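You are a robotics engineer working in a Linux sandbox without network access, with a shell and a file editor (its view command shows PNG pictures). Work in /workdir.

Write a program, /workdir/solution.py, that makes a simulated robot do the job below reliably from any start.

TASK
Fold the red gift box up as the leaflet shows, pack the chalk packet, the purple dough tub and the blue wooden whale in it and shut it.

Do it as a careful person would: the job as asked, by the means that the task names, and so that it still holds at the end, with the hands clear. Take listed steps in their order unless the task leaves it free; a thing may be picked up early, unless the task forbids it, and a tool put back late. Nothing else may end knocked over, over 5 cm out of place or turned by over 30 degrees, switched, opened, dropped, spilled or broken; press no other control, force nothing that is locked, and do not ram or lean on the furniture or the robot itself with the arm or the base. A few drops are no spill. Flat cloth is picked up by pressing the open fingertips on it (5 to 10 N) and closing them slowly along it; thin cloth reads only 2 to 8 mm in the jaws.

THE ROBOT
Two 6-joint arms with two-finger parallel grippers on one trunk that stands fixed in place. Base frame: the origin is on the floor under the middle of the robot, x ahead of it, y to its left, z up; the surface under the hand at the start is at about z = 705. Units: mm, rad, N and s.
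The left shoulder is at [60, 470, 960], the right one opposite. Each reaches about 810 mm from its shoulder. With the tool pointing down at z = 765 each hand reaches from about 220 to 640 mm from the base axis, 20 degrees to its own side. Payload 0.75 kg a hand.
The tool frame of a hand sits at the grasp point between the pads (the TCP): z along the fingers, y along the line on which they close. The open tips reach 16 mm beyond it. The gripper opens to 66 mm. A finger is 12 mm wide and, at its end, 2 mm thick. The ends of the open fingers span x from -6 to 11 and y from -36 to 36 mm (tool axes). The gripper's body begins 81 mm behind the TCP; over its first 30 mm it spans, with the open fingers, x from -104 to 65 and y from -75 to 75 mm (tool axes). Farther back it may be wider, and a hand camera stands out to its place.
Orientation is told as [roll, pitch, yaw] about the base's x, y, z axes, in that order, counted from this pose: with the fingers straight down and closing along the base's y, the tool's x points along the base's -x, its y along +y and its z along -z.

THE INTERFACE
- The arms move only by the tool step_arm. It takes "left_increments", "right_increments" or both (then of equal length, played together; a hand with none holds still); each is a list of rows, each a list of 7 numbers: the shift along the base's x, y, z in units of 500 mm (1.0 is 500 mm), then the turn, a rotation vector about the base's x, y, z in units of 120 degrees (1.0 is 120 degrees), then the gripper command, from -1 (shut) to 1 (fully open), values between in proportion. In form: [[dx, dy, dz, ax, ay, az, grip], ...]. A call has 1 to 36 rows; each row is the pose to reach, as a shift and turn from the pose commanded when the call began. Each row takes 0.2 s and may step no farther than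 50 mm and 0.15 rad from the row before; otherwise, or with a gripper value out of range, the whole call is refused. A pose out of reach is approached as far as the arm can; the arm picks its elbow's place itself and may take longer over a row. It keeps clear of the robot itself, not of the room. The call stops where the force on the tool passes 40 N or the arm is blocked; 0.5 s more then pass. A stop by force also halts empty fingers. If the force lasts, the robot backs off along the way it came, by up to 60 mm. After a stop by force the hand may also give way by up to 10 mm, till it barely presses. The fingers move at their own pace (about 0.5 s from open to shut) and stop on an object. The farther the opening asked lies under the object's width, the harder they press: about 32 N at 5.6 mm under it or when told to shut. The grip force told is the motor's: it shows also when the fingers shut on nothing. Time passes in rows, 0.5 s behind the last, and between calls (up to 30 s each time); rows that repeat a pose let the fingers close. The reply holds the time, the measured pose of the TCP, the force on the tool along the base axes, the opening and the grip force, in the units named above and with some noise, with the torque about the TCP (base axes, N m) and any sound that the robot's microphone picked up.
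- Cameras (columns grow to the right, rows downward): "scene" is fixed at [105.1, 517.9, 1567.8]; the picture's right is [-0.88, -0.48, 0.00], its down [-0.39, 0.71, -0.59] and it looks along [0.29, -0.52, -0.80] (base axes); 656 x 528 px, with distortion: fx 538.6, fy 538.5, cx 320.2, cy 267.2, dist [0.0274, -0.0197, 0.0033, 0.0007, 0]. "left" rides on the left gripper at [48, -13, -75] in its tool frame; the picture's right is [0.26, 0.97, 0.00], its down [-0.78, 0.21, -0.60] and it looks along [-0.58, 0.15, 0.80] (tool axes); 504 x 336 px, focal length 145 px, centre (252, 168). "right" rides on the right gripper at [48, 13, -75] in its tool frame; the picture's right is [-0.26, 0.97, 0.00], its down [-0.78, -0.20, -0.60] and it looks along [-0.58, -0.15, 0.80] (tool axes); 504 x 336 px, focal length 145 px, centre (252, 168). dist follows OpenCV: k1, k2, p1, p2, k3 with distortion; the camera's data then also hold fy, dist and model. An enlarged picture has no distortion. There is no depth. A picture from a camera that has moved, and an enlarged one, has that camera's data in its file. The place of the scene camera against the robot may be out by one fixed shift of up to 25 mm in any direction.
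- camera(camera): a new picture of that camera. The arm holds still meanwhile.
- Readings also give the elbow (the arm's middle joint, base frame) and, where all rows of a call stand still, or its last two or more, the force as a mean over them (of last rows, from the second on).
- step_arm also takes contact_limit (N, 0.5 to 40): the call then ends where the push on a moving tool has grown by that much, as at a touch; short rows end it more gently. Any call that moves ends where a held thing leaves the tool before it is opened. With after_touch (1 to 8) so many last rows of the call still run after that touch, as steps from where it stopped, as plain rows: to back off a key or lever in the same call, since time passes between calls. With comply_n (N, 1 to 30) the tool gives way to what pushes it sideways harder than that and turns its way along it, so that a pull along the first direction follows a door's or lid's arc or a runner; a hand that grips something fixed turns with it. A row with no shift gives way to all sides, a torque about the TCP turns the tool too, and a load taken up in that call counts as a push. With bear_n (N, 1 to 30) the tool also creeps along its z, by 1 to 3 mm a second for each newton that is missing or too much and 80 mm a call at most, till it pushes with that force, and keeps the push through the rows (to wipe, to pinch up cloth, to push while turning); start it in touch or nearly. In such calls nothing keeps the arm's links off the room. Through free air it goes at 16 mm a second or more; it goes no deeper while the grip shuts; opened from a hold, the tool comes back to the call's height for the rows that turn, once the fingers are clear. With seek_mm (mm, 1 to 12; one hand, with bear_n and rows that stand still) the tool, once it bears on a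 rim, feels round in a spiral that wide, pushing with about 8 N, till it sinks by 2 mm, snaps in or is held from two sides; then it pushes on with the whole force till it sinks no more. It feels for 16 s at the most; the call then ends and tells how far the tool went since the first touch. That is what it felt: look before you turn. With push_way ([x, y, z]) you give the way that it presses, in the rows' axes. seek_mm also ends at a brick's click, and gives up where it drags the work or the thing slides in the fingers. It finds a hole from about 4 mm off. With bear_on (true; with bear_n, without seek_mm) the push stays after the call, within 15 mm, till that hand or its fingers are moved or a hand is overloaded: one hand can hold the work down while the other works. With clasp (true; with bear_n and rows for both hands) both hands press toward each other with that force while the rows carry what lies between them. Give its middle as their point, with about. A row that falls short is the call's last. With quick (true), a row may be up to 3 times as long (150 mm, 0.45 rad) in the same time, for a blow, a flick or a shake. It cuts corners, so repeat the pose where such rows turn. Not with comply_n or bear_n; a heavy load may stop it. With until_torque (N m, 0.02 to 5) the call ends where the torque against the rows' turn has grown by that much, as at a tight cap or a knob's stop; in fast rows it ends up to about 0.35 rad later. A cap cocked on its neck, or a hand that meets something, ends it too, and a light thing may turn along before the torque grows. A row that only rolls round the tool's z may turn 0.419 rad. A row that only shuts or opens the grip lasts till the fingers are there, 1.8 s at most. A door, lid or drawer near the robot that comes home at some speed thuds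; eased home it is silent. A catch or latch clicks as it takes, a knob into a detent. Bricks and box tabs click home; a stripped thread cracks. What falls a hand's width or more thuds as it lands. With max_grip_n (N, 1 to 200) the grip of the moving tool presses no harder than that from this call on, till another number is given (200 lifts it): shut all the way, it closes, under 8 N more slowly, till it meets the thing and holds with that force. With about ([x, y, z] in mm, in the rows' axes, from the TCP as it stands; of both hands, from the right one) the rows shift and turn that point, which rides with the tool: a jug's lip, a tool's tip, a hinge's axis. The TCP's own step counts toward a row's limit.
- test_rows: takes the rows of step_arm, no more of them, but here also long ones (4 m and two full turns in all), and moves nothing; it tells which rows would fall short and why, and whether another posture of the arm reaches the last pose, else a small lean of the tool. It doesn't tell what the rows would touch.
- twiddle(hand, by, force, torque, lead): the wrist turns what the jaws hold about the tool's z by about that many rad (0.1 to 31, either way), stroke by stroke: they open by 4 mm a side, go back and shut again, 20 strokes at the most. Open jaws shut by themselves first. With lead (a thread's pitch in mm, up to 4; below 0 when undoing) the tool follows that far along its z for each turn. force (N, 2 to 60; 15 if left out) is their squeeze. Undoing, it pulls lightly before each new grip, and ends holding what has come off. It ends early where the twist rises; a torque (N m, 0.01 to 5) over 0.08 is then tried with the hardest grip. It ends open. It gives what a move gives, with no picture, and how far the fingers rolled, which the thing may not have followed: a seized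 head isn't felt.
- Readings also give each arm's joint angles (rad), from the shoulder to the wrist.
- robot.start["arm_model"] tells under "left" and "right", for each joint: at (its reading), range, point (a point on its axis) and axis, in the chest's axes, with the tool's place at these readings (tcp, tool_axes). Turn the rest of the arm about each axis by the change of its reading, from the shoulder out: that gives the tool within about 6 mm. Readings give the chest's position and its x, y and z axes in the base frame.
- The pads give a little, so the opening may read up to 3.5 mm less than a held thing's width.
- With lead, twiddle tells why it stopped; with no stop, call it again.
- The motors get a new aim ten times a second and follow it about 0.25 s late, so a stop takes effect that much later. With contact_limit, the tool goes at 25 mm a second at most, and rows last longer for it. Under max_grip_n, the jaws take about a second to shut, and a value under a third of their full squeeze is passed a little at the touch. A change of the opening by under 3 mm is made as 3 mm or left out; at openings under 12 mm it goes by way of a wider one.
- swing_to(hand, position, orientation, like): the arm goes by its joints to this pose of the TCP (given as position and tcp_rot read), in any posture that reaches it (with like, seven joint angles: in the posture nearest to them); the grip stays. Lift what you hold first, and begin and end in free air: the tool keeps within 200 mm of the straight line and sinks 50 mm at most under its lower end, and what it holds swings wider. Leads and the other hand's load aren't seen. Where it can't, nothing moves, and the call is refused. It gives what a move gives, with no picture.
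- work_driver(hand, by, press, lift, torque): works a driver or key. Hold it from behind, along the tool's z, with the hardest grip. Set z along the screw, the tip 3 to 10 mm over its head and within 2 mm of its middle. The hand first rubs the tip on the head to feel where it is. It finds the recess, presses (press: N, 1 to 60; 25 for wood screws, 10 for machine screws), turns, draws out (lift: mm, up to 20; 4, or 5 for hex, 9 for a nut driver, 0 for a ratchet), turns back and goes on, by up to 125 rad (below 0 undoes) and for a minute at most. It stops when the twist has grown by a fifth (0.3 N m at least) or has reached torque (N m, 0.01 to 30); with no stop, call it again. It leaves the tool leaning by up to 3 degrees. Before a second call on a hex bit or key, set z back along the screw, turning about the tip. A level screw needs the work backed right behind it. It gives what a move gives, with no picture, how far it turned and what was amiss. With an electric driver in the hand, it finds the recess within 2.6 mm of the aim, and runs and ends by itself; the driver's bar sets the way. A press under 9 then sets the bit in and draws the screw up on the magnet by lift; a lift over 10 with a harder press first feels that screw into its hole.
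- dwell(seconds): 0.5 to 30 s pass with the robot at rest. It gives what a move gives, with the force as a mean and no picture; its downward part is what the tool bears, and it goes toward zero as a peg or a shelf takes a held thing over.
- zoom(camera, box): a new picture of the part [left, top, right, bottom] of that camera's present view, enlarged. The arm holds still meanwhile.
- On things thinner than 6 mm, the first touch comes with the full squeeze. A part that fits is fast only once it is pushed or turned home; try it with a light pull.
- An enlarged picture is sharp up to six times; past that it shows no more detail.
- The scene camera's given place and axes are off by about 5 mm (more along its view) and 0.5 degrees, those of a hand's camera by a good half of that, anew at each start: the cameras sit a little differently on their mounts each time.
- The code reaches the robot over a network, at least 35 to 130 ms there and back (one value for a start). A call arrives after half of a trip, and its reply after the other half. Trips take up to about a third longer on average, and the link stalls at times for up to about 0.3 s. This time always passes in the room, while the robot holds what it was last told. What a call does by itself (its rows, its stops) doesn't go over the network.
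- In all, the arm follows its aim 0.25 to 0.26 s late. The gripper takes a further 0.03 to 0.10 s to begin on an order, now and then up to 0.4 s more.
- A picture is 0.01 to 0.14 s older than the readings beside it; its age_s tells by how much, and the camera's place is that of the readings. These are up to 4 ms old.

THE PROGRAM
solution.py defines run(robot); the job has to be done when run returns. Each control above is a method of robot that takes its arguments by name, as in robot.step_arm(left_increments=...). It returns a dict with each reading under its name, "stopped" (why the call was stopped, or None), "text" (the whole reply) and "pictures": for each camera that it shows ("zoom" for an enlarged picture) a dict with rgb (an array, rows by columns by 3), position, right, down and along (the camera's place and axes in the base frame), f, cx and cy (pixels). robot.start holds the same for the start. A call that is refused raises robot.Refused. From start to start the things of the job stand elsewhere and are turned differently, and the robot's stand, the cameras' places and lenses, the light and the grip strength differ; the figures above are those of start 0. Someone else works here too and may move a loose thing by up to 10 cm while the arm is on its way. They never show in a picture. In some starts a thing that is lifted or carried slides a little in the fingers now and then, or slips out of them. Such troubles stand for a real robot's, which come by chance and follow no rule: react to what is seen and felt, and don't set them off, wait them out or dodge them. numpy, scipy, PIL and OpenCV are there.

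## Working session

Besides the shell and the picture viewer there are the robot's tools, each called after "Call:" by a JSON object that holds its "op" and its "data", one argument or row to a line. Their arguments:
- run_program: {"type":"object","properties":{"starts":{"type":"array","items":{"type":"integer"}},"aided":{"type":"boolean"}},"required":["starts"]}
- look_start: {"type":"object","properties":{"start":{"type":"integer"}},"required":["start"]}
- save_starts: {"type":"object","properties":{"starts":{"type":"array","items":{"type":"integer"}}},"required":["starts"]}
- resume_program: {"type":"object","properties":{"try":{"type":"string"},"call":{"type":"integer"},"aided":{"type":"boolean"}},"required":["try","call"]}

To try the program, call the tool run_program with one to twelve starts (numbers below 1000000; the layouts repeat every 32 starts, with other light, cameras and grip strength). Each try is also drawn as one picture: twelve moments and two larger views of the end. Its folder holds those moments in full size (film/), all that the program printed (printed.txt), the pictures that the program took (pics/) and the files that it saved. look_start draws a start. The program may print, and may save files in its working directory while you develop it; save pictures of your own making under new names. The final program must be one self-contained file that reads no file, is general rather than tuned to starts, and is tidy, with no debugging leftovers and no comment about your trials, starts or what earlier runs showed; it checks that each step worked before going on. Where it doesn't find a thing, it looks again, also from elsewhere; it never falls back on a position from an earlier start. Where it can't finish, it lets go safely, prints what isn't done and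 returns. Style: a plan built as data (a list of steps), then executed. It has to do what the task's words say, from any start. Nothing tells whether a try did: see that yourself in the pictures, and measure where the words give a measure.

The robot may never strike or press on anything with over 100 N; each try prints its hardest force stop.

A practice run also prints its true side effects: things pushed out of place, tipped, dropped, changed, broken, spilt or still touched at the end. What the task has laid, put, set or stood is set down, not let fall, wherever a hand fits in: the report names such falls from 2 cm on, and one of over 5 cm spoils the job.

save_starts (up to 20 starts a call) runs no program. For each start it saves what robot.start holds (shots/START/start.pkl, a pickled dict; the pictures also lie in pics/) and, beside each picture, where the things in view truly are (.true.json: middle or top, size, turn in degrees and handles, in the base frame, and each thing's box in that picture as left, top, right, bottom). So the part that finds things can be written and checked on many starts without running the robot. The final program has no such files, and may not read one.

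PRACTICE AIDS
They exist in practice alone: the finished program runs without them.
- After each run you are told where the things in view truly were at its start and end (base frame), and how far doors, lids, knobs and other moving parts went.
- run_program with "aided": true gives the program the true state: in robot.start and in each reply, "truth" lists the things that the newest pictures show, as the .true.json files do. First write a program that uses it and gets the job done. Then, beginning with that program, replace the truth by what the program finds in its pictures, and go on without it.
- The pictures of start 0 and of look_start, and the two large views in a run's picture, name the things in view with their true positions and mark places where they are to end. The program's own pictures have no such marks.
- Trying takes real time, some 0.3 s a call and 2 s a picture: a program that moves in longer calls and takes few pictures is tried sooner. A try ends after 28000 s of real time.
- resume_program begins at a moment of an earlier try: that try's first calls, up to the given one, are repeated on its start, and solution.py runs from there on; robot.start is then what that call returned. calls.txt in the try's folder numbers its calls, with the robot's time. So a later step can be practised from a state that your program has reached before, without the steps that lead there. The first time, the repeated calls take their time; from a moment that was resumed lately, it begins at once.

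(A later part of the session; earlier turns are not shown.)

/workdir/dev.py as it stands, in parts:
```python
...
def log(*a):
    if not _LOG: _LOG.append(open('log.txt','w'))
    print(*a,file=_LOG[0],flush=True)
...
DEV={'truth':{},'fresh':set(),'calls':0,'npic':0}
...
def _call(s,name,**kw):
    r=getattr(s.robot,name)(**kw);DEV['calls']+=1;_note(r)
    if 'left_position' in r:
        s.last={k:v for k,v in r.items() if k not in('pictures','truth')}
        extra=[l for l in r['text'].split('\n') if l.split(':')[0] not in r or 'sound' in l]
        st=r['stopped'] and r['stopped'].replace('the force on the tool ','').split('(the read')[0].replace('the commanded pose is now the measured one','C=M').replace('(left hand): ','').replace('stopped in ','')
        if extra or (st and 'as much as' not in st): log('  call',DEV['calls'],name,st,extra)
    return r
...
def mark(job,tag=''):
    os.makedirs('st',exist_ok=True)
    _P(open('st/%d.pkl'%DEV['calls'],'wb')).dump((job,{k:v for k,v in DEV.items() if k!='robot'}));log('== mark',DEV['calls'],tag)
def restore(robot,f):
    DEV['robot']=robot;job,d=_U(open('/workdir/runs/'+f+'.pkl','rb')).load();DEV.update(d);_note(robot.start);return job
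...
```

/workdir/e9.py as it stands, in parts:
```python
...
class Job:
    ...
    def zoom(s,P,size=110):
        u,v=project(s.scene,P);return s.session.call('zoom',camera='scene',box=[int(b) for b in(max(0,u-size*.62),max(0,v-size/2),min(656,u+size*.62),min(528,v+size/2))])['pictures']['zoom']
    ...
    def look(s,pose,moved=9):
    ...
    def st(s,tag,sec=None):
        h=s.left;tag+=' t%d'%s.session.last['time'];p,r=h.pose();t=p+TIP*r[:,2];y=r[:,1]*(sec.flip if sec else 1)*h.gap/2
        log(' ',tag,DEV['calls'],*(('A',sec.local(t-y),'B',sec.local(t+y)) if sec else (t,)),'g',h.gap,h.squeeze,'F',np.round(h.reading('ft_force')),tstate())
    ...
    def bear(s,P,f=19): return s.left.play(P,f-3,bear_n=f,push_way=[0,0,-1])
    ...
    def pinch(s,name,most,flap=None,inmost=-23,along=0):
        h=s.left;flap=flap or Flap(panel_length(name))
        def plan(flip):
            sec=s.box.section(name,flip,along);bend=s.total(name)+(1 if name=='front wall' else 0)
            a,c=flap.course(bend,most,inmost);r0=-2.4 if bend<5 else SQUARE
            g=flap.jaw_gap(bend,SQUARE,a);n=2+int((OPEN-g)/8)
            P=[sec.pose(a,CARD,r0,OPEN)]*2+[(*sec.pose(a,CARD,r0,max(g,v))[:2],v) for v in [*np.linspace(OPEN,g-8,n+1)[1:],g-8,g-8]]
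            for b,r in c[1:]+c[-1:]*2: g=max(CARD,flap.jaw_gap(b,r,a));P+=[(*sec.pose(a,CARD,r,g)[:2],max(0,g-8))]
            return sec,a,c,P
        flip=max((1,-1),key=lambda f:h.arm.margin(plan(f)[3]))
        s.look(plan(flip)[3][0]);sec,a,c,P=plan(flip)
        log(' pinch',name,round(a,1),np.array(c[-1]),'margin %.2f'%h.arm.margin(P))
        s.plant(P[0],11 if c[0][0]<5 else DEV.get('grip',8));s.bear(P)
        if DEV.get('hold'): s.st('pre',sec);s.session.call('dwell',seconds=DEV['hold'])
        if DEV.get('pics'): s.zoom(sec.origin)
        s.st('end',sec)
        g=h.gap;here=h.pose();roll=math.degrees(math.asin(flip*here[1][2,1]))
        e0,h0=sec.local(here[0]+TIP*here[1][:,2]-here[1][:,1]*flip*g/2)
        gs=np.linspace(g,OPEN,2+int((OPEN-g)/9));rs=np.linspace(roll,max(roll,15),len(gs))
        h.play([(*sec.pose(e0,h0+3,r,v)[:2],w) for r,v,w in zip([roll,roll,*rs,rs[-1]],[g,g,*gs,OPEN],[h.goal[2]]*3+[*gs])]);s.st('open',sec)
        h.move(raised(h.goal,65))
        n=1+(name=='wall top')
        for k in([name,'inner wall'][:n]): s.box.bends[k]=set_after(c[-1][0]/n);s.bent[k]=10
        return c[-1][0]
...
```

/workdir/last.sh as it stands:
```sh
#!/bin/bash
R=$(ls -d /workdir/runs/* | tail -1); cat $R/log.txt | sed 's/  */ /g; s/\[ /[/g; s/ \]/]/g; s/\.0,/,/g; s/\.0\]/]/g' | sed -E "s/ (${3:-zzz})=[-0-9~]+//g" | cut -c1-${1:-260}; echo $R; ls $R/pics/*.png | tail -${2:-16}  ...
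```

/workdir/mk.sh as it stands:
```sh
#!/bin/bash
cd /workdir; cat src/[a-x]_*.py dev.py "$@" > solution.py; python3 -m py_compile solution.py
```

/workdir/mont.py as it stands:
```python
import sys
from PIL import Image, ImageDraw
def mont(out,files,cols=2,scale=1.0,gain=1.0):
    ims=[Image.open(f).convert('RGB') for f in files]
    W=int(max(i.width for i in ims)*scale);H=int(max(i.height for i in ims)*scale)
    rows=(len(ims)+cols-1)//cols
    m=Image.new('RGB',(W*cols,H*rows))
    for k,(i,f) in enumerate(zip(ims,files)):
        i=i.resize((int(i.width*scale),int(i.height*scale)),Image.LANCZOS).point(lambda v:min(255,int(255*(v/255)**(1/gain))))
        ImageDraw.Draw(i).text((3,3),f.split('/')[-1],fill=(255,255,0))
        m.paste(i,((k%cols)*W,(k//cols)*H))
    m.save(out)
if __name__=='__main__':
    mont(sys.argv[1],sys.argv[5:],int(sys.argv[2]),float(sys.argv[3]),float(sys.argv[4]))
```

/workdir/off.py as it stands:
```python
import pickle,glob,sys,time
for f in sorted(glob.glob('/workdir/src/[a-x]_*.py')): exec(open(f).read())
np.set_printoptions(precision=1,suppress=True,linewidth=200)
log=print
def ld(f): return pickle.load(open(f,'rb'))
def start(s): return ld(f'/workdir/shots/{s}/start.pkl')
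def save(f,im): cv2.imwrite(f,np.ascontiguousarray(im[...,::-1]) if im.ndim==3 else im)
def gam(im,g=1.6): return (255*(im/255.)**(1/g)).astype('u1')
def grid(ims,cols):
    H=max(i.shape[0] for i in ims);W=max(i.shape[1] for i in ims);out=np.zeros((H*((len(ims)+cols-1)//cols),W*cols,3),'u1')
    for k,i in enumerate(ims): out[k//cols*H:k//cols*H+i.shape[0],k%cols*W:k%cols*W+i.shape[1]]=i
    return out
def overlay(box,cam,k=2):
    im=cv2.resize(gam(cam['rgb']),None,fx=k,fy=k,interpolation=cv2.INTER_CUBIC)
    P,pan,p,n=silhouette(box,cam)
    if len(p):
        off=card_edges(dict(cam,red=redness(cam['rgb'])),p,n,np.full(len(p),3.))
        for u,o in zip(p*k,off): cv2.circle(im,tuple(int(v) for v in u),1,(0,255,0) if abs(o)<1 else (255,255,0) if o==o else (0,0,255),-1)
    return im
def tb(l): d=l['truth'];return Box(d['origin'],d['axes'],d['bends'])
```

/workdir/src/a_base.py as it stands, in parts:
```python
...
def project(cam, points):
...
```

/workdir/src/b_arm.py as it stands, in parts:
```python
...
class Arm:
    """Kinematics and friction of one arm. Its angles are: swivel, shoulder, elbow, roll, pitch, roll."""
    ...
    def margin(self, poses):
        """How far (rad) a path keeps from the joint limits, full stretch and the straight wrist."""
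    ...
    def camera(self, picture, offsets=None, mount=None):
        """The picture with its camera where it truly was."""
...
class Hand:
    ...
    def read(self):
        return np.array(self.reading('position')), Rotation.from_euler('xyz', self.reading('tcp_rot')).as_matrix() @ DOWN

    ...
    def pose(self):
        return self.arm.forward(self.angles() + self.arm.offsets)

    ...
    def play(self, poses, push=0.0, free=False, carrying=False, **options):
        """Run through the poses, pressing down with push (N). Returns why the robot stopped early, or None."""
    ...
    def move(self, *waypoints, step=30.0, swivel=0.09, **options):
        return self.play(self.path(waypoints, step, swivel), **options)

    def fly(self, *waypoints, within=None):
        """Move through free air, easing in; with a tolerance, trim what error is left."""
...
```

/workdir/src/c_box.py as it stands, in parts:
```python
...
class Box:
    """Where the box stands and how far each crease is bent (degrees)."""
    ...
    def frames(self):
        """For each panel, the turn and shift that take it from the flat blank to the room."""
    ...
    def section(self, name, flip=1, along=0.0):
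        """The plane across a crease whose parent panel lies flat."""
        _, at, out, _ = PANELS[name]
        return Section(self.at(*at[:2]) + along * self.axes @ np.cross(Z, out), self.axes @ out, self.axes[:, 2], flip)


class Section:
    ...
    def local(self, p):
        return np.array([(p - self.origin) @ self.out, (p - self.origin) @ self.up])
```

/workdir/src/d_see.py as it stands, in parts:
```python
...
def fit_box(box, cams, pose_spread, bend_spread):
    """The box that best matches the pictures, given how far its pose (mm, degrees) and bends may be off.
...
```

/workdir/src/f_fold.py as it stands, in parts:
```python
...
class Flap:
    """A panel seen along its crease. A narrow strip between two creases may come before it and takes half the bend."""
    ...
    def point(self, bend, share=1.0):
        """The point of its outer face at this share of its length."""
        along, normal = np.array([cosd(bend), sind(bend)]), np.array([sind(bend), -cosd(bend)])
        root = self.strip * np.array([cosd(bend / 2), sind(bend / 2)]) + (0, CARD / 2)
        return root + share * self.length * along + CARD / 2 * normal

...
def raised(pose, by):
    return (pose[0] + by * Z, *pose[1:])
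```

Call:
{"op": "resume_program", "data": {
  "try": "035_start21",
  "call": 222,
  "aided": true
}}

```text
start 21: the program ran to its end; ended at 529 s after 23 calls; force stops 3, the hardest at 47 N; side effects: none; picture: runs/036_start21/film.png
truly, at the start (base frame, mm): red gift box middle [464.0, 389.0, 706.0], turned 176.0 degrees; chalk packet middle [569.0, -102.0, 720.0], turned -81.0 degrees; red gift box inside top [464.0, 388.0, 708.0], turned 176.0 degrees; purple dough tub middle [484.0, -118.0, 725.0], turned -86.0 degrees; blue wooden whale middle [400.0, -109.0, 720.0], turned -94.0 degrees; tray of presents middle [483.0, -108.0, 712.0], turned -86.0 degrees; red gift box lid middle [451.0, 191.0, 706.0], turned to 0.0 degrees (shut 90.0, open 0.0); red gift box right lid wing middle [344.0, 195.0, 706.0], turned to 0.0 degrees (shut 90.0, open 0.0); red gift box back wall middle [457.0, 287.0, 706.0], turned to -0.0 degrees (shut 90.0, open 0.0); red gift box lid flap middle [444.0, 98.0, 706.0], turned to 0.0 degrees (shut 90.0, open 0.0); red gift box right back ear middle [341.0, 296.0, 706.0], turned to 0.0 degrees (shut 90.0, open 0.0); red gift box left lid wing middle [557.0, 180.0, 706.0], turned to 0.0 degrees (shut 90.0, open 0.0); red gift box left back ear middle [574.0, 280.0, 706.0], turned to 0.0 degrees (shut 90.0, open 0.0); red gift box right side middle [348.0, 397.0, 706.0], turned to 0.0 degrees (shut 90.0, open 0.0); middle birch drawer middle [481.0, -178.0, 591.0], slid to 0.0 (shut 0.0, open 304.0); blue cylinder block middle [708.0, -93.0, 724.0], turned -73.0 degrees
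truly, at the end (base frame, mm): red gift box middle [443.0, 335.0, 706.0], turned 179.0 degrees; chalk packet middle [569.0, -102.0, 720.0], turned -81.0 degrees; red gift box inside top [443.0, 334.0, 708.0], turned 179.0 degrees; purple dough tub middle [484.0, -118.0, 725.0], turned -86.0 degrees; blue wooden whale middle [400.0, -109.0, 720.0], turned -94.0 degrees; red gift box inner wall middle [445.0, 432.0, 767.0], turned to 81.9 degrees (shut 90.0, open 0.0); red gift box wall top middle [445.0, 448.0, 747.0], turned to 6.9 degrees (shut 90.0, open 0.0); red gift box front wall middle [445.0, 429.0, 726.0], turned to 47.8 degrees (shut 90.0, open 0.0); red gift box left front ear middle [508.0, 410.0, 733.0], turned to 85.2 degrees (shut 90.0, open 0.0); red gift box right front ear middle [378.0, 415.0, 736.0], turned to 79.7 degrees (shut 90.0, open 0.0); red gift box left side middle [536.0, 334.0, 732.0], turned to 87.9 degrees (shut 90.0, open 0.0); red gift box right side middle [348.0, 337.0, 732.0], turned to 81.8 degrees (shut 90.0, open 0.0); red gift box right back ear middle [374.0, 256.0, 736.0], turned to 75.5 degrees (shut 90.0, open 0.0); red gift box left back ear middle [508.0, 250.0, 733.0], turned to 68.1 degrees (shut 90.0, open 0.0); red gift box back wall middle [441.0, 233.0, 707.0], turned to 0.0 degrees (shut 90.0, open 0.0); left birch drawer middle [481.0, 244.0, 591.0], slid to 0.0 (shut 0.0, open 304.0)
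truly, parts that move: red gift box lid turns from 90 (shut) to 0 (open) degrees: 0 at the start, 0 to 0 on the way, -0 at the end; red gift box right lid wing turns from 90 (shut) to 0 (open) degrees: 0 at the start, 0 to 0.5 on the way, 0.4 at the end; red gift box back wall turns from 90 (shut) to 0 (open) degrees: -0 at the start, -0 to 0.4 on the way, 0 at the end; red gift box lid flap turns from 90 (shut) to 0 (open) degrees: 0 at the start, 0 to 0 on the way, 0 at the end; red gift box right back ear turns from 90 (shut) to 0 (open) degrees: 0 at the start, 0 to 76.8 on the way, 75.5 at the end; red gift box left lid wing turns from 90 (shut) to 0 (open) degrees: 0 at the start, 0 to 0.3 on the way, 0.3 at the end; red gift box left back ear turns from 90 (shut) to 0 (open) degrees: 0 at the start, 0 to 68.9 on the way, 68.1 at the end; red gift box right side turns from 90 (shut) to 0 (open) degrees: 0 at the start, 0 to 92 on the way, 81.8 at the end
```

```bash
cd /workdir && ./last.sh 190 16 'lbe|rbe' | grep -v "^ F" | sed -E 's/^(look [0-9]+ [0-9.]+ \[[^]]*\] [-0-9.]+).*\|/\1/'; python3 mont.py v/a.png 3 0.6 1.4 $(ls runs/036_start21/pics/*zoom.png | tail -6)
```

```text
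look 224 0.67 [13.6 -1.4 -0.5] -0.3 fw=44 iw=70 lfe=84 ls=88 rfe=78 rs=82 wt=7 @433,359,706 y-178 t0
0.6395185478314737
 p t513 229 A [28.1 80.3] B [85.5 113.1] g 66.1 0.0 F [-2. 2. 1.] fw=44 iw=71 lfe=84 ls=88 rfe=78 rs=82 wt=7 @433,359,706 y-178 t0
 p t515 231 A [-5.5 74.9] B [51.7 107.4] g 65.8 0.1 F [-2. 1. 1.] fw=49 iw=88 lfe=84 ls=87 rfe=79 rs=80 wt=7 @432,347,706 y-178 t0
 p t517 233 A [-28.3 62.6] B [36.5 74.] g 65.8 0.0 F [-0. 1. 4.] fw=64 iw=100 lfe=86 ls=86 rfe=97 rs=80 wt=8 @433,345,706 y-178 t0
 p t520 235 A [-35.3 51.6] B [29.8 40.] g 66.1 0.1 F [-9. 2. 24.] fw=71 iw=111 lfe=90 ls=90 rfe=94 rs=91 wt=9 @434,345,706 y-178 t0
 call 236 step_arm row 4 passed its limit at 46 N []
 p t521 237 A [-36.3 51.4] B [15.4 43.2] g 52.4 0.6 F [1. -0. 3.] fw=72 iw=112 lfe=89 ls=90 rfe=89 rs=90 wt=8 @438,346,706 y-178 t0
 call 238 step_arm row 6 passed its limit at 45 N []
 p t523 239 A [-35.5 49.3] B [8. 45.2] g 43.7 0.1 F [0. -1. 1.] fw=74 iw=112 lfe=89 ls=91 rfe=89 rs=90 wt=9 @441,351,706 y-178 t0
 call 240 step_arm row 9 passed its limit at 47 N []
 p t526 241 A [-36.3 36.3] B [6.8 35.4] g 43.1 0.3 F [1. 0. -0.] fw=84 iw=117 lfe=89 ls=91 rfe=89 rs=88 wt=10 @444,358,707 y-178 t0
 p t527 243 A [-23.2 41.5] B [-9.2 41.2] g 14.0 22.5 F [0. -1. -0.] fw=90 iw=137 lfe=90 ls=91 rfe=90 rs=90 wt=18 @440,350,708 y180 t1
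 up t529 245 [462. 417.5 822.6] g 30.0 0.1 F [-0. 0. -1.] fw=48 iw=82 lfe=85 ls=88 rfe=80 rs=82 wt=7 @443,335,706 y179 t0
== mark 245 rolled
/workdir/runs/036_start21
268_left 270_left 275_zoom 277_zoom 279_zoom 282_zoom 284_zoom 286_zoom 288_zoom 290_zoom 292_zoom 
```

View /workdir/v/a.png

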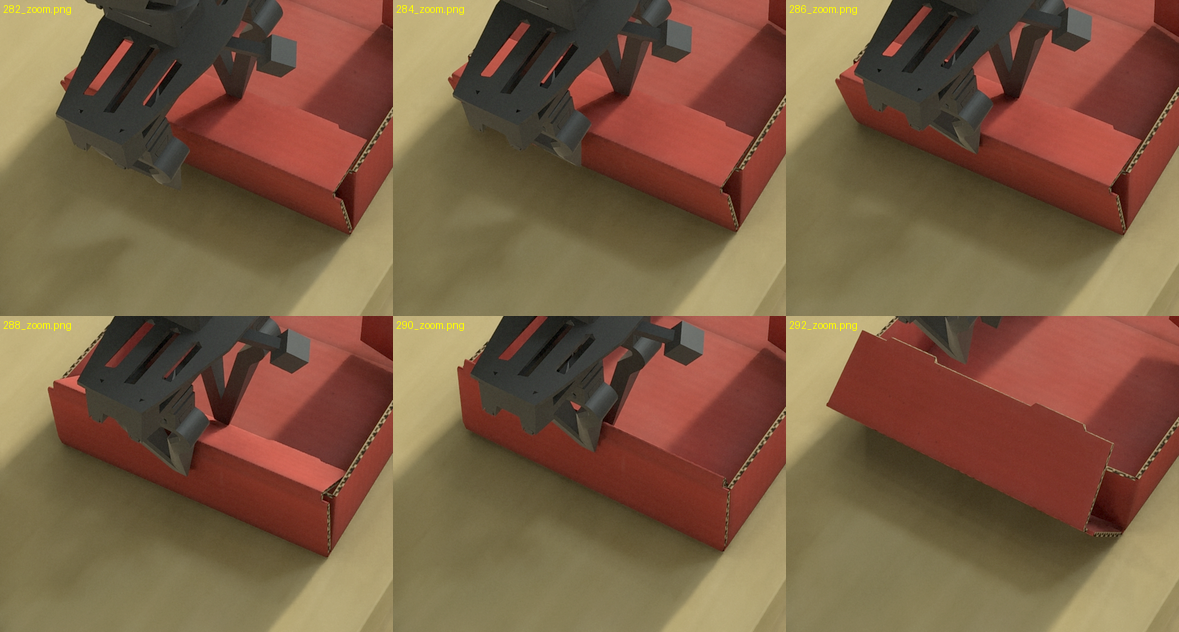

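```bash
cd /workdir && cat > r.py <<'E'
def run(robot):
    s=restore(robot,'036_start21/st/222' if 0 else '035_start21/st/222');h=s.left
    def plan(flip):
        sec=s.box.section('front wall',flip);r,t=s.box.frames()['inner wall']
        E=sec.local(r@[0,-185,0]+t);T=E+(11.7,-5.7)
        W=[(T+(12,25),30,66),(T+(6,9),30,66),(T,30,66),((0,73),20,66),((-18,63),-20,66),((-24,60),-22,46),((-49,57),-22,46),((-54.4,52.4),-21,45),
           ((-61.3,42),-12,42),((-57.4,30),-3,33.5),((-49.4,20.5),0,24),((-41.4,15.4),0,16),((-35.3,13),0,9.8)]
        return sec,[sec.pose(*p,r,g) for p,r,g in W]
    flip=max((1,-1),key=lambda f:h.arm.margin(plan(f)[1]))
    s.look(s.box.section('front wall',flip).pose(-30,0,0,66));sec,P=plan(flip);log(h.arm.margin(P))
    h.fly(raised(P[0],20),P[0],P[1],within=1.5)
    for p in P[2:]:
        h.move(p,step=4,swivel=.05,max_grip_n=20);s.zoom(sec.point(-20,30),130);s.st('p',sec)
    h.move((None,None,0),(None,),(None,),max_grip_n=30);s.zoom(sec.point(-20,30),130);s.st('p',sec)
    h.move((None,None,30),(None,),raised((*h.goal[:2],30),70))
    s.box.bends.update({'front wall':90,'wall top':90,'inner wall':90});s.bent.update({k:15 for k in s.bent})
    s.zoom(sec.point(-20,30),130);s.st('up');mark(s,'rolled')
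E
./mk.sh e9.py r.py
```

```text
(no output)
```

Call:
{"op": "resume_program", "data": {
  "try": "035_start21",
  "call": 222,
  "aided": true
}}

```text
start 21: the program ran to its end; ended at 534 s after 30 calls; force stops 0; side effects: gift box front is still touched; gift box inner is still touched; picture: runs/037_start21/film.png
truly, at the start (base frame, mm): red gift box middle [464.0, 389.0, 706.0], turned 176.0 degrees; chalk packet middle [569.0, -102.0, 720.0], turned -81.0 degrees; red gift box inside top [464.0, 388.0, 708.0], turned 176.0 degrees; purple dough tub middle [484.0, -118.0, 725.0], turned -86.0 degrees; blue wooden whale middle [400.0, -109.0, 720.0], turned -94.0 degrees; tray of presents middle [483.0, -108.0, 712.0], turned -86.0 degrees; red gift box lid middle [451.0, 191.0, 706.0], turned to 0.0 degrees (shut 90.0, open 0.0); red gift box right lid wing middle [344.0, 195.0, 706.0], turned to 0.0 degrees (shut 90.0, open 0.0); red gift box back wall middle [457.0, 287.0, 706.0], turned to -0.0 degrees (shut 90.0, open 0.0); red gift box lid flap middle [444.0, 98.0, 706.0], turned to 0.0 degrees (shut 90.0, open 0.0); red gift box right back ear middle [341.0, 296.0, 706.0], turned to 0.0 degrees (shut 90.0, open 0.0); red gift box left lid wing middle [557.0, 180.0, 706.0], turned to 0.0 degrees (shut 90.0, open 0.0); red gift box left back ear middle [574.0, 280.0, 706.0], turned to 0.0 degrees (shut 90.0, open 0.0); red gift box right side middle [348.0, 397.0, 706.0], turned to 0.0 degrees (shut 90.0, open 0.0); middle birch drawer middle [481.0, -178.0, 591.0], slid to 0.0 (shut 0.0, open 304.0); blue cylinder block middle [708.0, -93.0, 724.0], turned -73.0 degrees
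truly, at the end (base frame, mm): red gift box middle [435.0, 346.0, 760.0], turned -178.0 degrees; chalk packet middle [569.0, -102.0, 720.0], turned -81.0 degrees; red gift box inside top [435.0, 344.0, 761.0], turned -178.0 degrees; purple dough tub middle [484.0, -118.0, 725.0], turned -86.0 degrees; blue wooden whale middle [400.0, -109.0, 720.0], turned -94.0 degrees; red gift box inner wall middle [434.0, 400.0, 805.0], turned to 114.6 degrees (shut 90.0, open 0.0); red gift box front wall middle [433.0, 417.0, 799.0], turned to 87.9 degrees (shut 90.0, open 0.0); red gift box wall top middle [433.0, 411.0, 827.0], turned to 35.8 degrees (shut 90.0, open 0.0); red gift box left front ear middle [496.0, 415.0, 798.0], turned to 89.5 degrees (shut 90.0, open 0.0); red gift box right front ear middle [371.0, 411.0, 799.0], turned to 89.5 degrees (shut 90.0, open 0.0); red gift box left side middle [527.0, 344.0, 785.0], turned to 89.5 degrees (shut 90.0, open 0.0); red gift box right side middle [344.0, 338.0, 785.0], turned to 89.1 degrees (shut 90.0, open 0.0); red gift box right back ear middle [374.0, 260.0, 771.0], turned to 75.6 degrees (shut 90.0, open 0.0); red gift box left back ear middle [503.0, 261.0, 770.0], turned to 68.2 degrees (shut 90.0, open 0.0); red gift box back wall middle [439.0, 245.0, 742.0], turned to 0.1 degrees (shut 90.0, open 0.0); red gift box lid middle [442.0, 149.0, 725.0], turned to 0.4 degrees (shut 90.0, open 0.0)
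truly, parts that move: red gift box lid turns from 90 (shut) to 0 (open) degrees: 0 at the start, 0 to 0.4 on the way, 0.4 at the end; red gift box right lid wing turns from 90 (shut) to 0 (open) degrees: 0 at the start, 0 to 0 on the way, 0 at the end; red gift box back wall turns from 90 (shut) to 0 (open) degrees: -0 at the start, -1 to 0.1 on the way, 0.1 at the end; red gift box lid flap turns from 90 (shut) to 0 (open) degrees: 0 at the start, 0 to 0 on the way, 0 at the end; red gift box right back ear turns from 90 (shut) to 0 (open) degrees: 0 at the start, 0 to 75.7 on the way, 75.6 at the end; red gift box left lid wing turns from 90 (shut) to 0 (open) degrees: 0 at the start, 0 to 0 on the way, 0 at the end; red gift box left back ear turns from 90 (shut) to 0 (open) degrees: 0 at the start, 0 to 68.3 on the way, 68.2 at the end; red gift box right side turns from 90 (shut) to 0 (open) degrees: 0 at the start, 0 to 89.5 on the way, 89.1 at the end
```

```bash
cd /workdir && ./last.sh 190 16 'lbe|rbe' | grep -v "^ F" | sed -E 's/^(look [0-9]+ [0-9.]+ \[[^]]*\] [-0-9.]+).*\|/\1/'; python3 mont.py v/a.png 3 0.6 1.4 $(ls runs/037_start21/pics/*zoom.png | tail -6)
```

```text
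look 224 0.68 [13.4 -1.3 -0.3] -0.3 fw=44 iw=70 lfe=84 ls=88 rfe=78 rs=82 wt=7 @433,359,706 y-178 t0
0.6299930516795446
 p t512 228 A [27.5 81.6] B [84.7 114.7] g 66.1 0.2 F [-2. 1. 0.] fw=44 iw=70 lfe=84 ls=88 rfe=78 rs=82 wt=7 @433,359,706 y-178 t0
 p t514 230 A [1.2 71.7] B [62.9 94.6] g 65.8 0.0 F [2. 1. -1.] fw=49 iw=89 lfe=84 ls=87 rfe=79 rs=80 wt=7 @433,353,706 y-178 t0
 p t517 232 A [-17.7 65.2] B [44.5 42.7] g 66.1 0.1 F [-3. -0. 2.] fw=54 iw=99 lfe=85 ls=86 rfe=80 rs=80 wt=8 @434,347,706 y-179 t0
 p t519 234 A [-24. 63.7] B [18.8 46.4] g 46.2 0.3 F [2. 1. 4.] fw=60 iw=100 lfe=86 ls=86 rfe=89 rs=80 wt=8 @435,347,707 y-179 t0
 p t521 236 A [-47.7 59.] B [-4.9 41.6] g 46.2 0.9 F [0. 1. 3.] fw=74 iw=100 lfe=87 ls=86 rfe=100 rs=83 wt=8 @434,341,706 y-179 t0
 p t522 238 A [-53.4 55.9] B [-10. 39.3] g 46.5 1.5 F [-1. 1. 4.] fw=79 iw=100 lfe=88 ls=86 rfe=107 rs=85 wt=8 @435,341,706 y-179 t0
 p t524 240 A [-61.3 43.8] B [-19.9 35.2] g 42.3 0.8 F [-1. 1. 2.] fw=83 iw=111 lfe=89 ls=86 rfe=89 rs=86 wt=10 @436,334,706 y-178 t0
 p t525 242 A [-57.6 32.9] B [-25.7 31.2] g 31.9 1.0 F [-2. 1. 4.] fw=88 iw=126 lfe=89 ls=88 rfe=89 rs=88 wt=11 @436,330,706 y-178 t0
 p t527 244 A [-52. 25.4] B [-28.2 25.4] g 23.8 2.4 F [-2. -1. 7.] fw=90 iw=135 lfe=90 ls=89 rfe=90 rs=89 wt=17 @436,329,706 y-178 t0
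 p t528 246 A [-47. 22.5] B [-28.5 22.5] g 18.5 11.6 F [-2. -2. 16.] fw=90 iw=132 lfe=90 ls=89 rfe=90 rs=89 wt=30 @436,329,706 y-178 t0
 p t529 248 A [-41.1 19.1] B [-28.5 19.1] g 12.6 12.8 F [-2. -2. 13.] fw=91 iw=126 lfe=90 ls=89 rfe=90 rs=89 wt=47 @436,329,706 y-178 t0
 p t531 250 A [-36.5 17.9] B [-28.4 17.8] g 8.1 22.0 F [0. -1. 10.] bw=-1 fw=90 iw=121 lfe=90 ls=90 rfe=90 rs=90 wt=58 @436,329,707 y-178 t1
 up t533 252 [447.7 404.2 785.9] g 30.5 1.9 F [1. -0. -2.] fw=88 iw=115 lfe=90 ls=90 rfe=90 rs=89 wt=36 @435,346,760 y-178 t10
== mark 252 rolled
/workdir/runs/037_start21
269_left 271_left 275_zoom 277_zoom 279_zoom 281_zoom 283_zoom 285_zoom 287_zoom 289_zoom 291_zoom 293_zoom 295_zoom 297_zoom 300_zoom 
```

View /workdir/v/a.png

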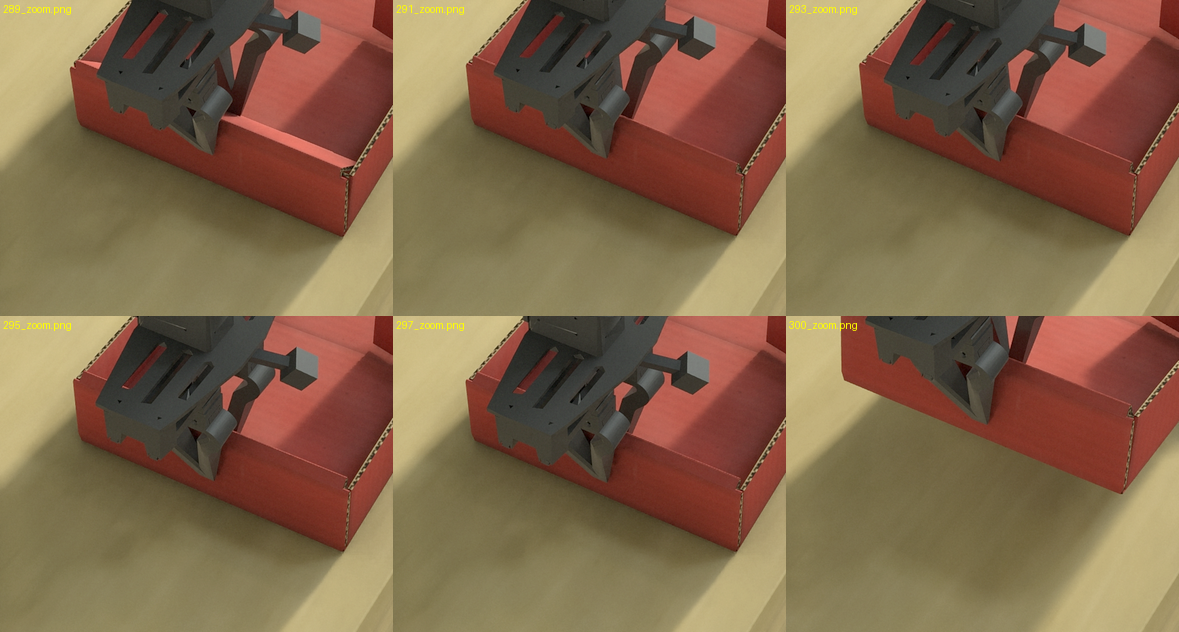

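```bash
cd /workdir && cat > r.py <<'E'
def run(robot):
    s=restore(robot,'035_start21/st/222');h=s.left
    def plan(flip):
        sec=s.box.section('front wall',flip);r,t=s.box.frames()['inner wall']
        E=sec.local(r@[0,-185,0]+t);T=E+(11.7,-5.7)
        W=[(T+(12,25),30,66),(T+(6,9),30,66),(T,30,66),((0,73),20,66),((-18,63),-20,66),((-24,60),-22,46),((-49,57),-22,46),((-54.4,52.4),-21,45),
           ((-61.3,42),-12,42),((-57.4,30),-3,33.5),((-49.4,20.5),0,24),((-41.4,15.4),0,16),((-35.3,13),0,9.8)]
        return sec,[sec.pose(*p,r,g) for p,r,g in W]
    flip=max((1,-1),key=lambda f:h.arm.margin(plan(f)[1]))
    s.look(s.box.section('front wall',flip).pose(-30,0,0,66));sec,P=plan(flip);s.sec=sec
    h.fly(raised(P[0],20),P[0],P[1],within=1.5)
    h.move(*P[2:],step=4,swivel=.05,max_grip_n=20);s.zoom(sec.point(-20,30),130);s.st('p',sec);mark(s,'pinched')
    for push,grip,g in((20,20,8),(28,20,8),(28,30,4),(28,60,0)):
        h.play([(*h.goal[:2],g)]*5,push,max_grip_n=grip);s.zoom(sec.point(-20,30),130);s.st('push',sec)
    for r in(5,10,15,20):
        h.play([(*sec.pose(-35.3,13,r,9.8)[:2],0)]*4,15);s.zoom(sec.point(-20,30),130);s.st('roll',sec)
E
./mk.sh e9.py r.py
```

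```text
(no output)
```

Call:
{"op": "resume_program", "data": {
  "try": "035_start21",
  "call": 222,
  "aided": true
}}

```text
start 21: the program ran to its end; ended at 537 s after 24 calls; force stops 0; side effects: gift box front is still touched; gift box inner is still touched; picture: runs/038_start21/film.png
truly, at the start (base frame, mm): red gift box middle [464.0, 389.0, 706.0], turned 176.0 degrees; chalk packet middle [569.0, -102.0, 720.0], turned -81.0 degrees; red gift box inside top [464.0, 388.0, 708.0], turned 176.0 degrees; purple dough tub middle [484.0, -118.0, 725.0], turned -86.0 degrees; blue wooden whale middle [400.0, -109.0, 720.0], turned -94.0 degrees; tray of presents middle [483.0, -108.0, 712.0], turned -86.0 degrees; red gift box lid middle [451.0, 191.0, 706.0], turned to 0.0 degrees (shut 90.0, open 0.0); red gift box right lid wing middle [344.0, 195.0, 706.0], turned to 0.0 degrees (shut 90.0, open 0.0); red gift box back wall middle [457.0, 287.0, 706.0], turned to -0.0 degrees (shut 90.0, open 0.0); red gift box lid flap middle [444.0, 98.0, 706.0], turned to 0.0 degrees (shut 90.0, open 0.0); red gift box right back ear middle [341.0, 296.0, 706.0], turned to 0.0 degrees (shut 90.0, open 0.0); red gift box left lid wing middle [557.0, 180.0, 706.0], turned to 0.0 degrees (shut 90.0, open 0.0); red gift box left back ear middle [574.0, 280.0, 706.0], turned to 0.0 degrees (shut 90.0, open 0.0); red gift box right side middle [348.0, 397.0, 706.0], turned to 0.0 degrees (shut 90.0, open 0.0); middle birch drawer middle [481.0, -178.0, 591.0], slid to 0.0 (shut 0.0, open 304.0); blue cylinder block middle [708.0, -93.0, 724.0], turned -73.0 degrees
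truly, at the end (base frame, mm): red gift box middle [432.0, 332.0, 708.0], turned -178.0 degrees; red gift box inside top [432.0, 330.0, 709.0], turned -178.0 degrees; purple dough tub middle [484.0, -118.0, 725.0], turned -86.0 degrees; blue wooden whale middle [400.0, -109.0, 720.0], turned -94.0 degrees; red gift box front wall middle [429.0, 408.0, 735.0], turned to 90.5 degrees (shut 90.0, open 0.0); red gift box inner wall middle [429.0, 402.0, 738.0], turned to 119.2 degrees (shut 90.0, open 0.0); red gift box wall top middle [429.0, 404.0, 762.0], turned to 60.3 degrees (shut 90.0, open 0.0); red gift box left front ear middle [492.0, 407.0, 735.0], turned to 90.0 degrees (shut 90.0, open 0.0); red gift box right front ear middle [367.0, 402.0, 735.0], turned to 90.0 degrees (shut 90.0, open 0.0); red gift box left side middle [524.0, 335.0, 733.0], turned to 89.4 degrees (shut 90.0, open 0.0); red gift box right side middle [341.0, 328.0, 733.0], turned to 89.4 degrees (shut 90.0, open 0.0); red gift box right back ear middle [371.0, 249.0, 732.0], turned to 75.6 degrees (shut 90.0, open 0.0); red gift box left back ear middle [501.0, 250.0, 732.0], turned to 68.1 degrees (shut 90.0, open 0.0); red gift box back wall middle [436.0, 230.0, 706.0], turned to 1.0 degrees (shut 90.0, open 0.0); left birch drawer middle [481.0, 244.0, 591.0], slid to 0.0 (shut 0.0, open 304.0); red gift box lid middle [440.0, 133.0, 706.0], turned to -0.0 degrees (shut 90.0, open 0.0)
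truly, parts that move: red gift box lid turns from 90 (shut) to 0 (open) degrees: 0 at the start, 0 to 0 on the way, -0 at the end; red gift box right lid wing turns from 90 (shut) to 0 (open) degrees: 0 at the start, 0 to 0 on the way, 0 at the end; red gift box back wall turns from 90 (shut) to 0 (open) degrees: -0 at the start, -0.4 to 1 on the way, 1 at the end; red gift box lid flap turns from 90 (shut) to 0 (open) degrees: 0 at the start, 0 to 0 on the way, 0 at the end; red gift box right back ear turns from 90 (shut) to 0 (open) degrees: 0 at the start, 0 to 75.7 on the way, 75.6 at the end; red gift box left lid wing turns from 90 (shut) to 0 (open) degrees: 0 at the start, 0 to 0 on the way, 0 at the end; red gift box left back ear turns from 90 (shut) to 0 (open) degrees: 0 at the start, 0 to 68.3 on the way, 68.1 at the end; red gift box right side turns from 90 (shut) to 0 (open) degrees: 0 at the start, 0 to 89.4 on the way, 89.4 at the end
```

```bash
cd /workdir && ./last.sh 190 16 'lbe|rbe' | grep -v "^ F" | sed -E 's/^(look [0-9]+ [0-9.]+ \[[^]]*\] [-0-9.]+).*\|/\1/'
```

```text
look 224 0.68 [13.4 -1.3 -0.3] -0.3 fw=44 iw=70 lfe=84 ls=88 rfe=78 rs=82 wt=7 @433,359,706 y-178 t0
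 p t523 230 A [-41.5 20.4] B [-26.9 20.4] g 14.6 15.7 F [-3. -2. 18.] fw=91 iw=128 lfe=90 ls=89 rfe=90 rs=89 wt=42 @437,331,706 y-178 t0
== mark 230 pinched
 push t525 232 A [-34.4 11.3] B [-25.7 11.3] g 8.7 8.6 F [3. -2. 11.] fw=90 iw=120 lfe=90 ls=89 rfe=90 rs=89 wt=59 @436,332,707 y-178 t0
 push t526 234 A [-33.9 11.] B [-25.2 11.] g 8.7 8.1 F [3. -0. 7.] fw=90 iw=120 lfe=90 ls=89 rfe=90 rs=89 wt=60 @435,332,707 y-178 t0
 push t528 236 A [-33.8 11.] B [-25.1 11.] g 8.7 8.7 F [4. -1. 8.] fw=90 iw=120 lfe=90 ls=89 rfe=90 rs=89 wt=60 @435,332,707 y-178 t0
 push t530 238 A [-33.6 10.8] B [-24.9 10.9] g 8.7 9.3 F [3. 0. 6.] fw=90 iw=120 lfe=90 ls=89 rfe=90 rs=89 wt=60 @433,332,707 y-178 t0
 roll t531 240 A [-32.7 9.9] B [-24. 10.7] g 8.7 22.8 F [-1. 0. 7.] fw=90 iw=120 lfe=90 ls=89 rfe=90 rs=89 wt=60 @432,333,706 y-178 t0
 roll t533 242 A [-32.9 10.3] B [-22.4 12.1] g 10.6 22.6 F [-3. 2. 8.] fw=90 iw=119 lfe=90 ls=89 rfe=90 rs=89 wt=60 @432,333,707 y-178 t0
 roll t535 244 A [-32.4 9.4] B [-18.5 13.1] g 14.3 23.1 F [-2. 2. 8.] fw=90 iw=119 lfe=90 ls=89 rfe=90 rs=89 wt=60 @432,333,707 y-178 t1
 roll t537 246 A [-32.5 8.8] B [-16. 14.8] g 17.6 22.9 F [-2. 3. 8.] bw=1 fw=90 iw=119 lfe=90 ls=89 rfe=90 rs=89 wt=60 @432,332,708 y-178 t1
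/workdir/runs/038_start21
269_left 271_left 277_zoom 279_zoom 281_zoom 283_zoom 285_zoom 287_zoom 290_zoom 292_zoom 294_zoom 
```

```bash
cd /workdir && ls runs/015_start21/looks runs/027_start21/looks | head -30; cat > t.py <<'E'
from off import *
import json
from PIL import Image
ims=[]
for f in ('runs/028_start21/looks/124.pkl','runs/027_start21/looks/083.pkl')+tuple(sorted(glob.glob('runs/015_start21/looks/*'))[1:5]):
    try: l=ld(f)
    except Exception as e: print(e);continue
    st=start(21);arm=Arm(st,'left');ex=ld('runs/027_start21/looks/083.pkl')['extra'];arm.offsets=ex['off'];arm.mount=ex['mount']
    cam=arm.camera(l['pic']);T=tb(l);b,_,q=fit_box(Box(T.origin+(13,-1,0),T.axes,T.bends),[cam],[4,4,2.5,.4,.4,1.5],{});print(f,q)
    xs=np.arange(-100,100,.32);ys=np.arange(-110,-40,.32);A,B=np.meshgrid(xs,ys)
    P=b.origin+A[...,None]*b.axes[:,0]+B[...,None]*b.axes[:,1]+3*b.axes[:,2];uv=project(cam,P).astype('f4')-.5
    im=cv2.remap(gam(cam['rgb'],1.4),uv[...,0],uv[...,1],cv2.INTER_CUBIC)
    for t in (-76.6,-70,-60): cv2.line(im,(0,int((t+110)/.32)),(30,int((t+110)/.32)),(0,255,0),1);cv2.line(im,(290,int((t+110)/.32)),(330,int((t+110)/.32)),(0,255,0),1)
    ims.append(im)
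save('v/a.png',grid(ims,2))
E
python3 t.py; ls pics | head; ls v
```

```text
runs/015_start21/looks:
005.pkl
007.pkl
009.pkl
011.pkl
013.pkl
015.pkl
017.pkl
019.pkl
027.pkl
035.pkl
044.pkl
053.pkl
061.pkl
070.pkl
079.pkl
090.pkl

runs/027_start21/looks:
050.pkl
060.pkl
071.pkl
081.pkl
083.pkl
093.pkl
103.pkl
113.pkl
121.pkl
[Errno 2] No such file or directory: 'runs/028_start21/looks/124.pkl'
runs/027_start21/looks/083.pkl 0.5194805194805194
runs/015_start21/looks/007.pkl 0.7028301886792453
runs/015_start21/looks/009.pkl 0.7666666666666667
runs/015_start21/looks/011.pkl 0.7861271676300579
runs/015_start21/looks/013.pkl 0.7733333333333333
a.png
b.png
f0.png
f1.png
f10.png
f11.png
f12.png
f13.png
f14.png
f15.png
f16.png
f17.png
f18.png
f19.png
f2.png
f3.png
f4.png
f5.png
f6.png
f7.png
f8.png
f9.png
m0.png
m1.png
```

View /workdir/v/a.png

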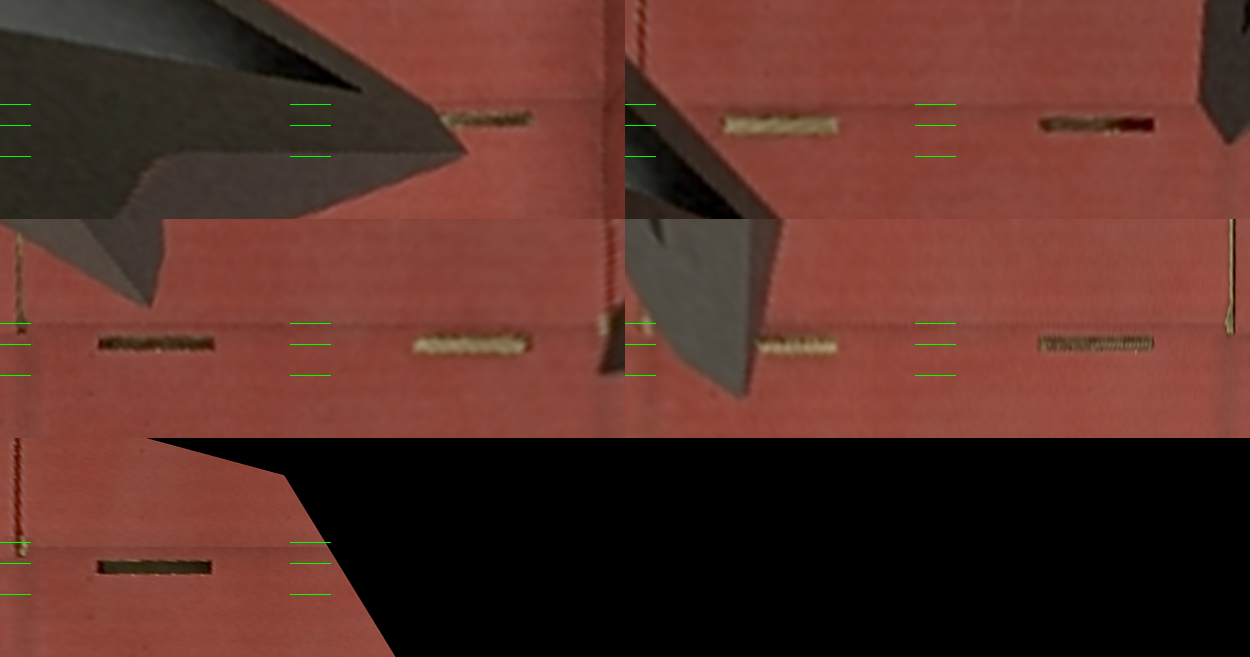

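```bash
cd /workdir && python3 - <<'E'
s=open('e9.py').read()
s=s.replace("DEV.get('grip',8));s.bear(P)\n","DEV.get('grip',8))\n        if DEV.get('pics'): s.zoom(sec.origin,50);s.st('planted',sec)\n        s.bear(P,DEV.get('push',19))\n")
s=s.replace("if DEV.get('pics'): s.zoom(sec.origin)\n","if DEV.get('pics'): s.zoom(sec.origin,50)\n")
open('e9.py','w').write(s)
s=open('dev.py').read()
s=s.replace("if l.split(':')[0] not in r or 'sound' in l]","if not l.startswith(('time','left_','right_','chest','stopped','truth')) and l.strip()]")
open('dev.py','w').write(s)
E
cat > r.py <<'E'
def run(robot):
    s=restore(robot,'032_start21/st/143');h=s.left;DEV['grip']=8;DEV['pics']=1;DEV['push']=26
    for k in range(3):
        t=s.pinch('wall top',80,Flap(50.5,6.8),-56);mark(s)
E
./mk.sh e9.py r.py
```

```text
(no output)
```

Call:
{"op": "resume_program", "data": {
  "try": "032_start21",
  "call": 143,
  "aided": true
}}

```text
start 21: the program ran to its end; ended at 392 s after 34 calls; force stops 0; side effects: none; picture: runs/039_start21/film.png
truly, at the start (base frame, mm): red gift box middle [464.0, 389.0, 706.0], turned 176.0 degrees; chalk packet middle [569.0, -102.0, 720.0], turned -81.0 degrees; red gift box inside top [464.0, 388.0, 708.0], turned 176.0 degrees; purple dough tub middle [484.0, -118.0, 725.0], turned -86.0 degrees; blue wooden whale middle [400.0, -109.0, 720.0], turned -94.0 degrees; tray of presents middle [483.0, -108.0, 712.0], turned -86.0 degrees; red gift box lid middle [451.0, 191.0, 706.0], turned to 0.0 degrees (shut 90.0, open 0.0); red gift box right lid wing middle [344.0, 195.0, 706.0], turned to 0.0 degrees (shut 90.0, open 0.0); red gift box back wall middle [457.0, 287.0, 706.0], turned to -0.0 degrees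 (shut 90.0, open 0.0); red gift box lid flap middle [444.0, 98.0, 706.0], turned to 0.0 degrees (shut 90.0, open 0.0); red gift box right back ear middle [341.0, 296.0, 706.0], turned to 0.0 degrees (shut 90.0, open 0.0); red gift box left lid wing middle [557.0, 180.0, 706.0], turned to 0.0 degrees (shut 90.0, open 0.0); red gift box left back ear middle [574.0, 280.0, 706.0], turned to 0.0 degrees (shut 90.0, open 0.0); red gift box right side middle [348.0, 397.0, 706.0], turned to 0.0 degrees (shut 90.0, open 0.0); middle birch drawer middle [481.0, -178.0, 591.0], slid to 0.0 (shut 0.0, open 304.0); blue cylinder block middle [708.0, -93.0, 724.0], turned -73.0 degrees
truly, at the end (base frame, mm): red gift box middle [436.0, 386.0, 707.0], turned 180.0 degrees; chalk packet middle [569.0, -102.0, 720.0], turned -81.0 degrees; red gift box inside top [436.0, 384.0, 708.0], turned 180.0 degrees; purple dough tub middle [484.0, -118.0, 725.0], turned -86.0 degrees; blue wooden whale middle [400.0, -109.0, 720.0], turned -94.0 degrees; red gift box inner wall middle [437.0, 539.0, 724.0], turned to 37.6 degrees (shut 90.0, open 0.0); red gift box wall top middle [437.0, 517.0, 707.0], turned to 4.6 degrees (shut 90.0, open 0.0); red gift box front wall middle [437.0, 488.0, 707.0], turned to -0.0 degrees (shut 90.0, open 0.0); red gift box right front ear middle [367.0, 468.0, 738.0], turned to 74.3 degrees (shut 90.0, open 0.0); red gift box left front ear middle [510.0, 469.0, 739.0], turned to 69.0 degrees (shut 90.0, open 0.0); red gift box right side middle [339.0, 387.0, 732.0], turned to 77.2 degrees (shut 90.0, open 0.0); red gift box left side middle [535.0, 385.0, 731.0], turned to 72.2 degrees (shut 90.0, open 0.0); red gift box right back ear middle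 [365.0, 307.0, 737.0], turned to 76.3 degrees (shut 90.0, open 0.0); red gift box left back ear middle [509.0, 302.0, 739.0], turned to 68.7 degrees (shut 90.0, open 0.0); red gift box back wall middle [435.0, 284.0, 706.0], turned to 0.0 degrees (shut 90.0, open 0.0); top grey drawer middle [474.0, 686.0, 567.0], slid to 0.0 (shut 0.0, open 296.0)
truly, parts that move: red gift box lid turns from 90 (shut) to 0 (open) degrees: 0 at the start, 0 to 0 on the way, -0 at the end; red gift box right lid wing turns from 90 (shut) to 0 (open) degrees: 0 at the start, 0 to 0.5 on the way, 0.5 at the end; red gift box back wall turns from 90 (shut) to 0 (open) degrees: -0 at the start, -0.1 to -0 on the way, 0 at the end; red gift box lid flap turns from 90 (shut) to 0 (open) degrees: 0 at the start, 0 to 0 on the way, 0 at the end; red gift box right back ear turns from 90 (shut) to 0 (open) degrees: 0 at the start, 0 to 76.8 on the way, 76.3 at the end; red gift box left lid wing turns from 90 (shut) to 0 (open) degrees: 0 at the start, 0 to 0.1 on the way, 0.1 at the end; red gift box left back ear turns from 90 (shut) to 0 (open) degrees: 0 at the start, 0 to 68.9 on the way, 68.7 at the end; red gift box right side turns from 90 (shut) to 0 (open) degrees: 0 at the start, 0 to 77.3 on the way, 77.2 at the end
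```

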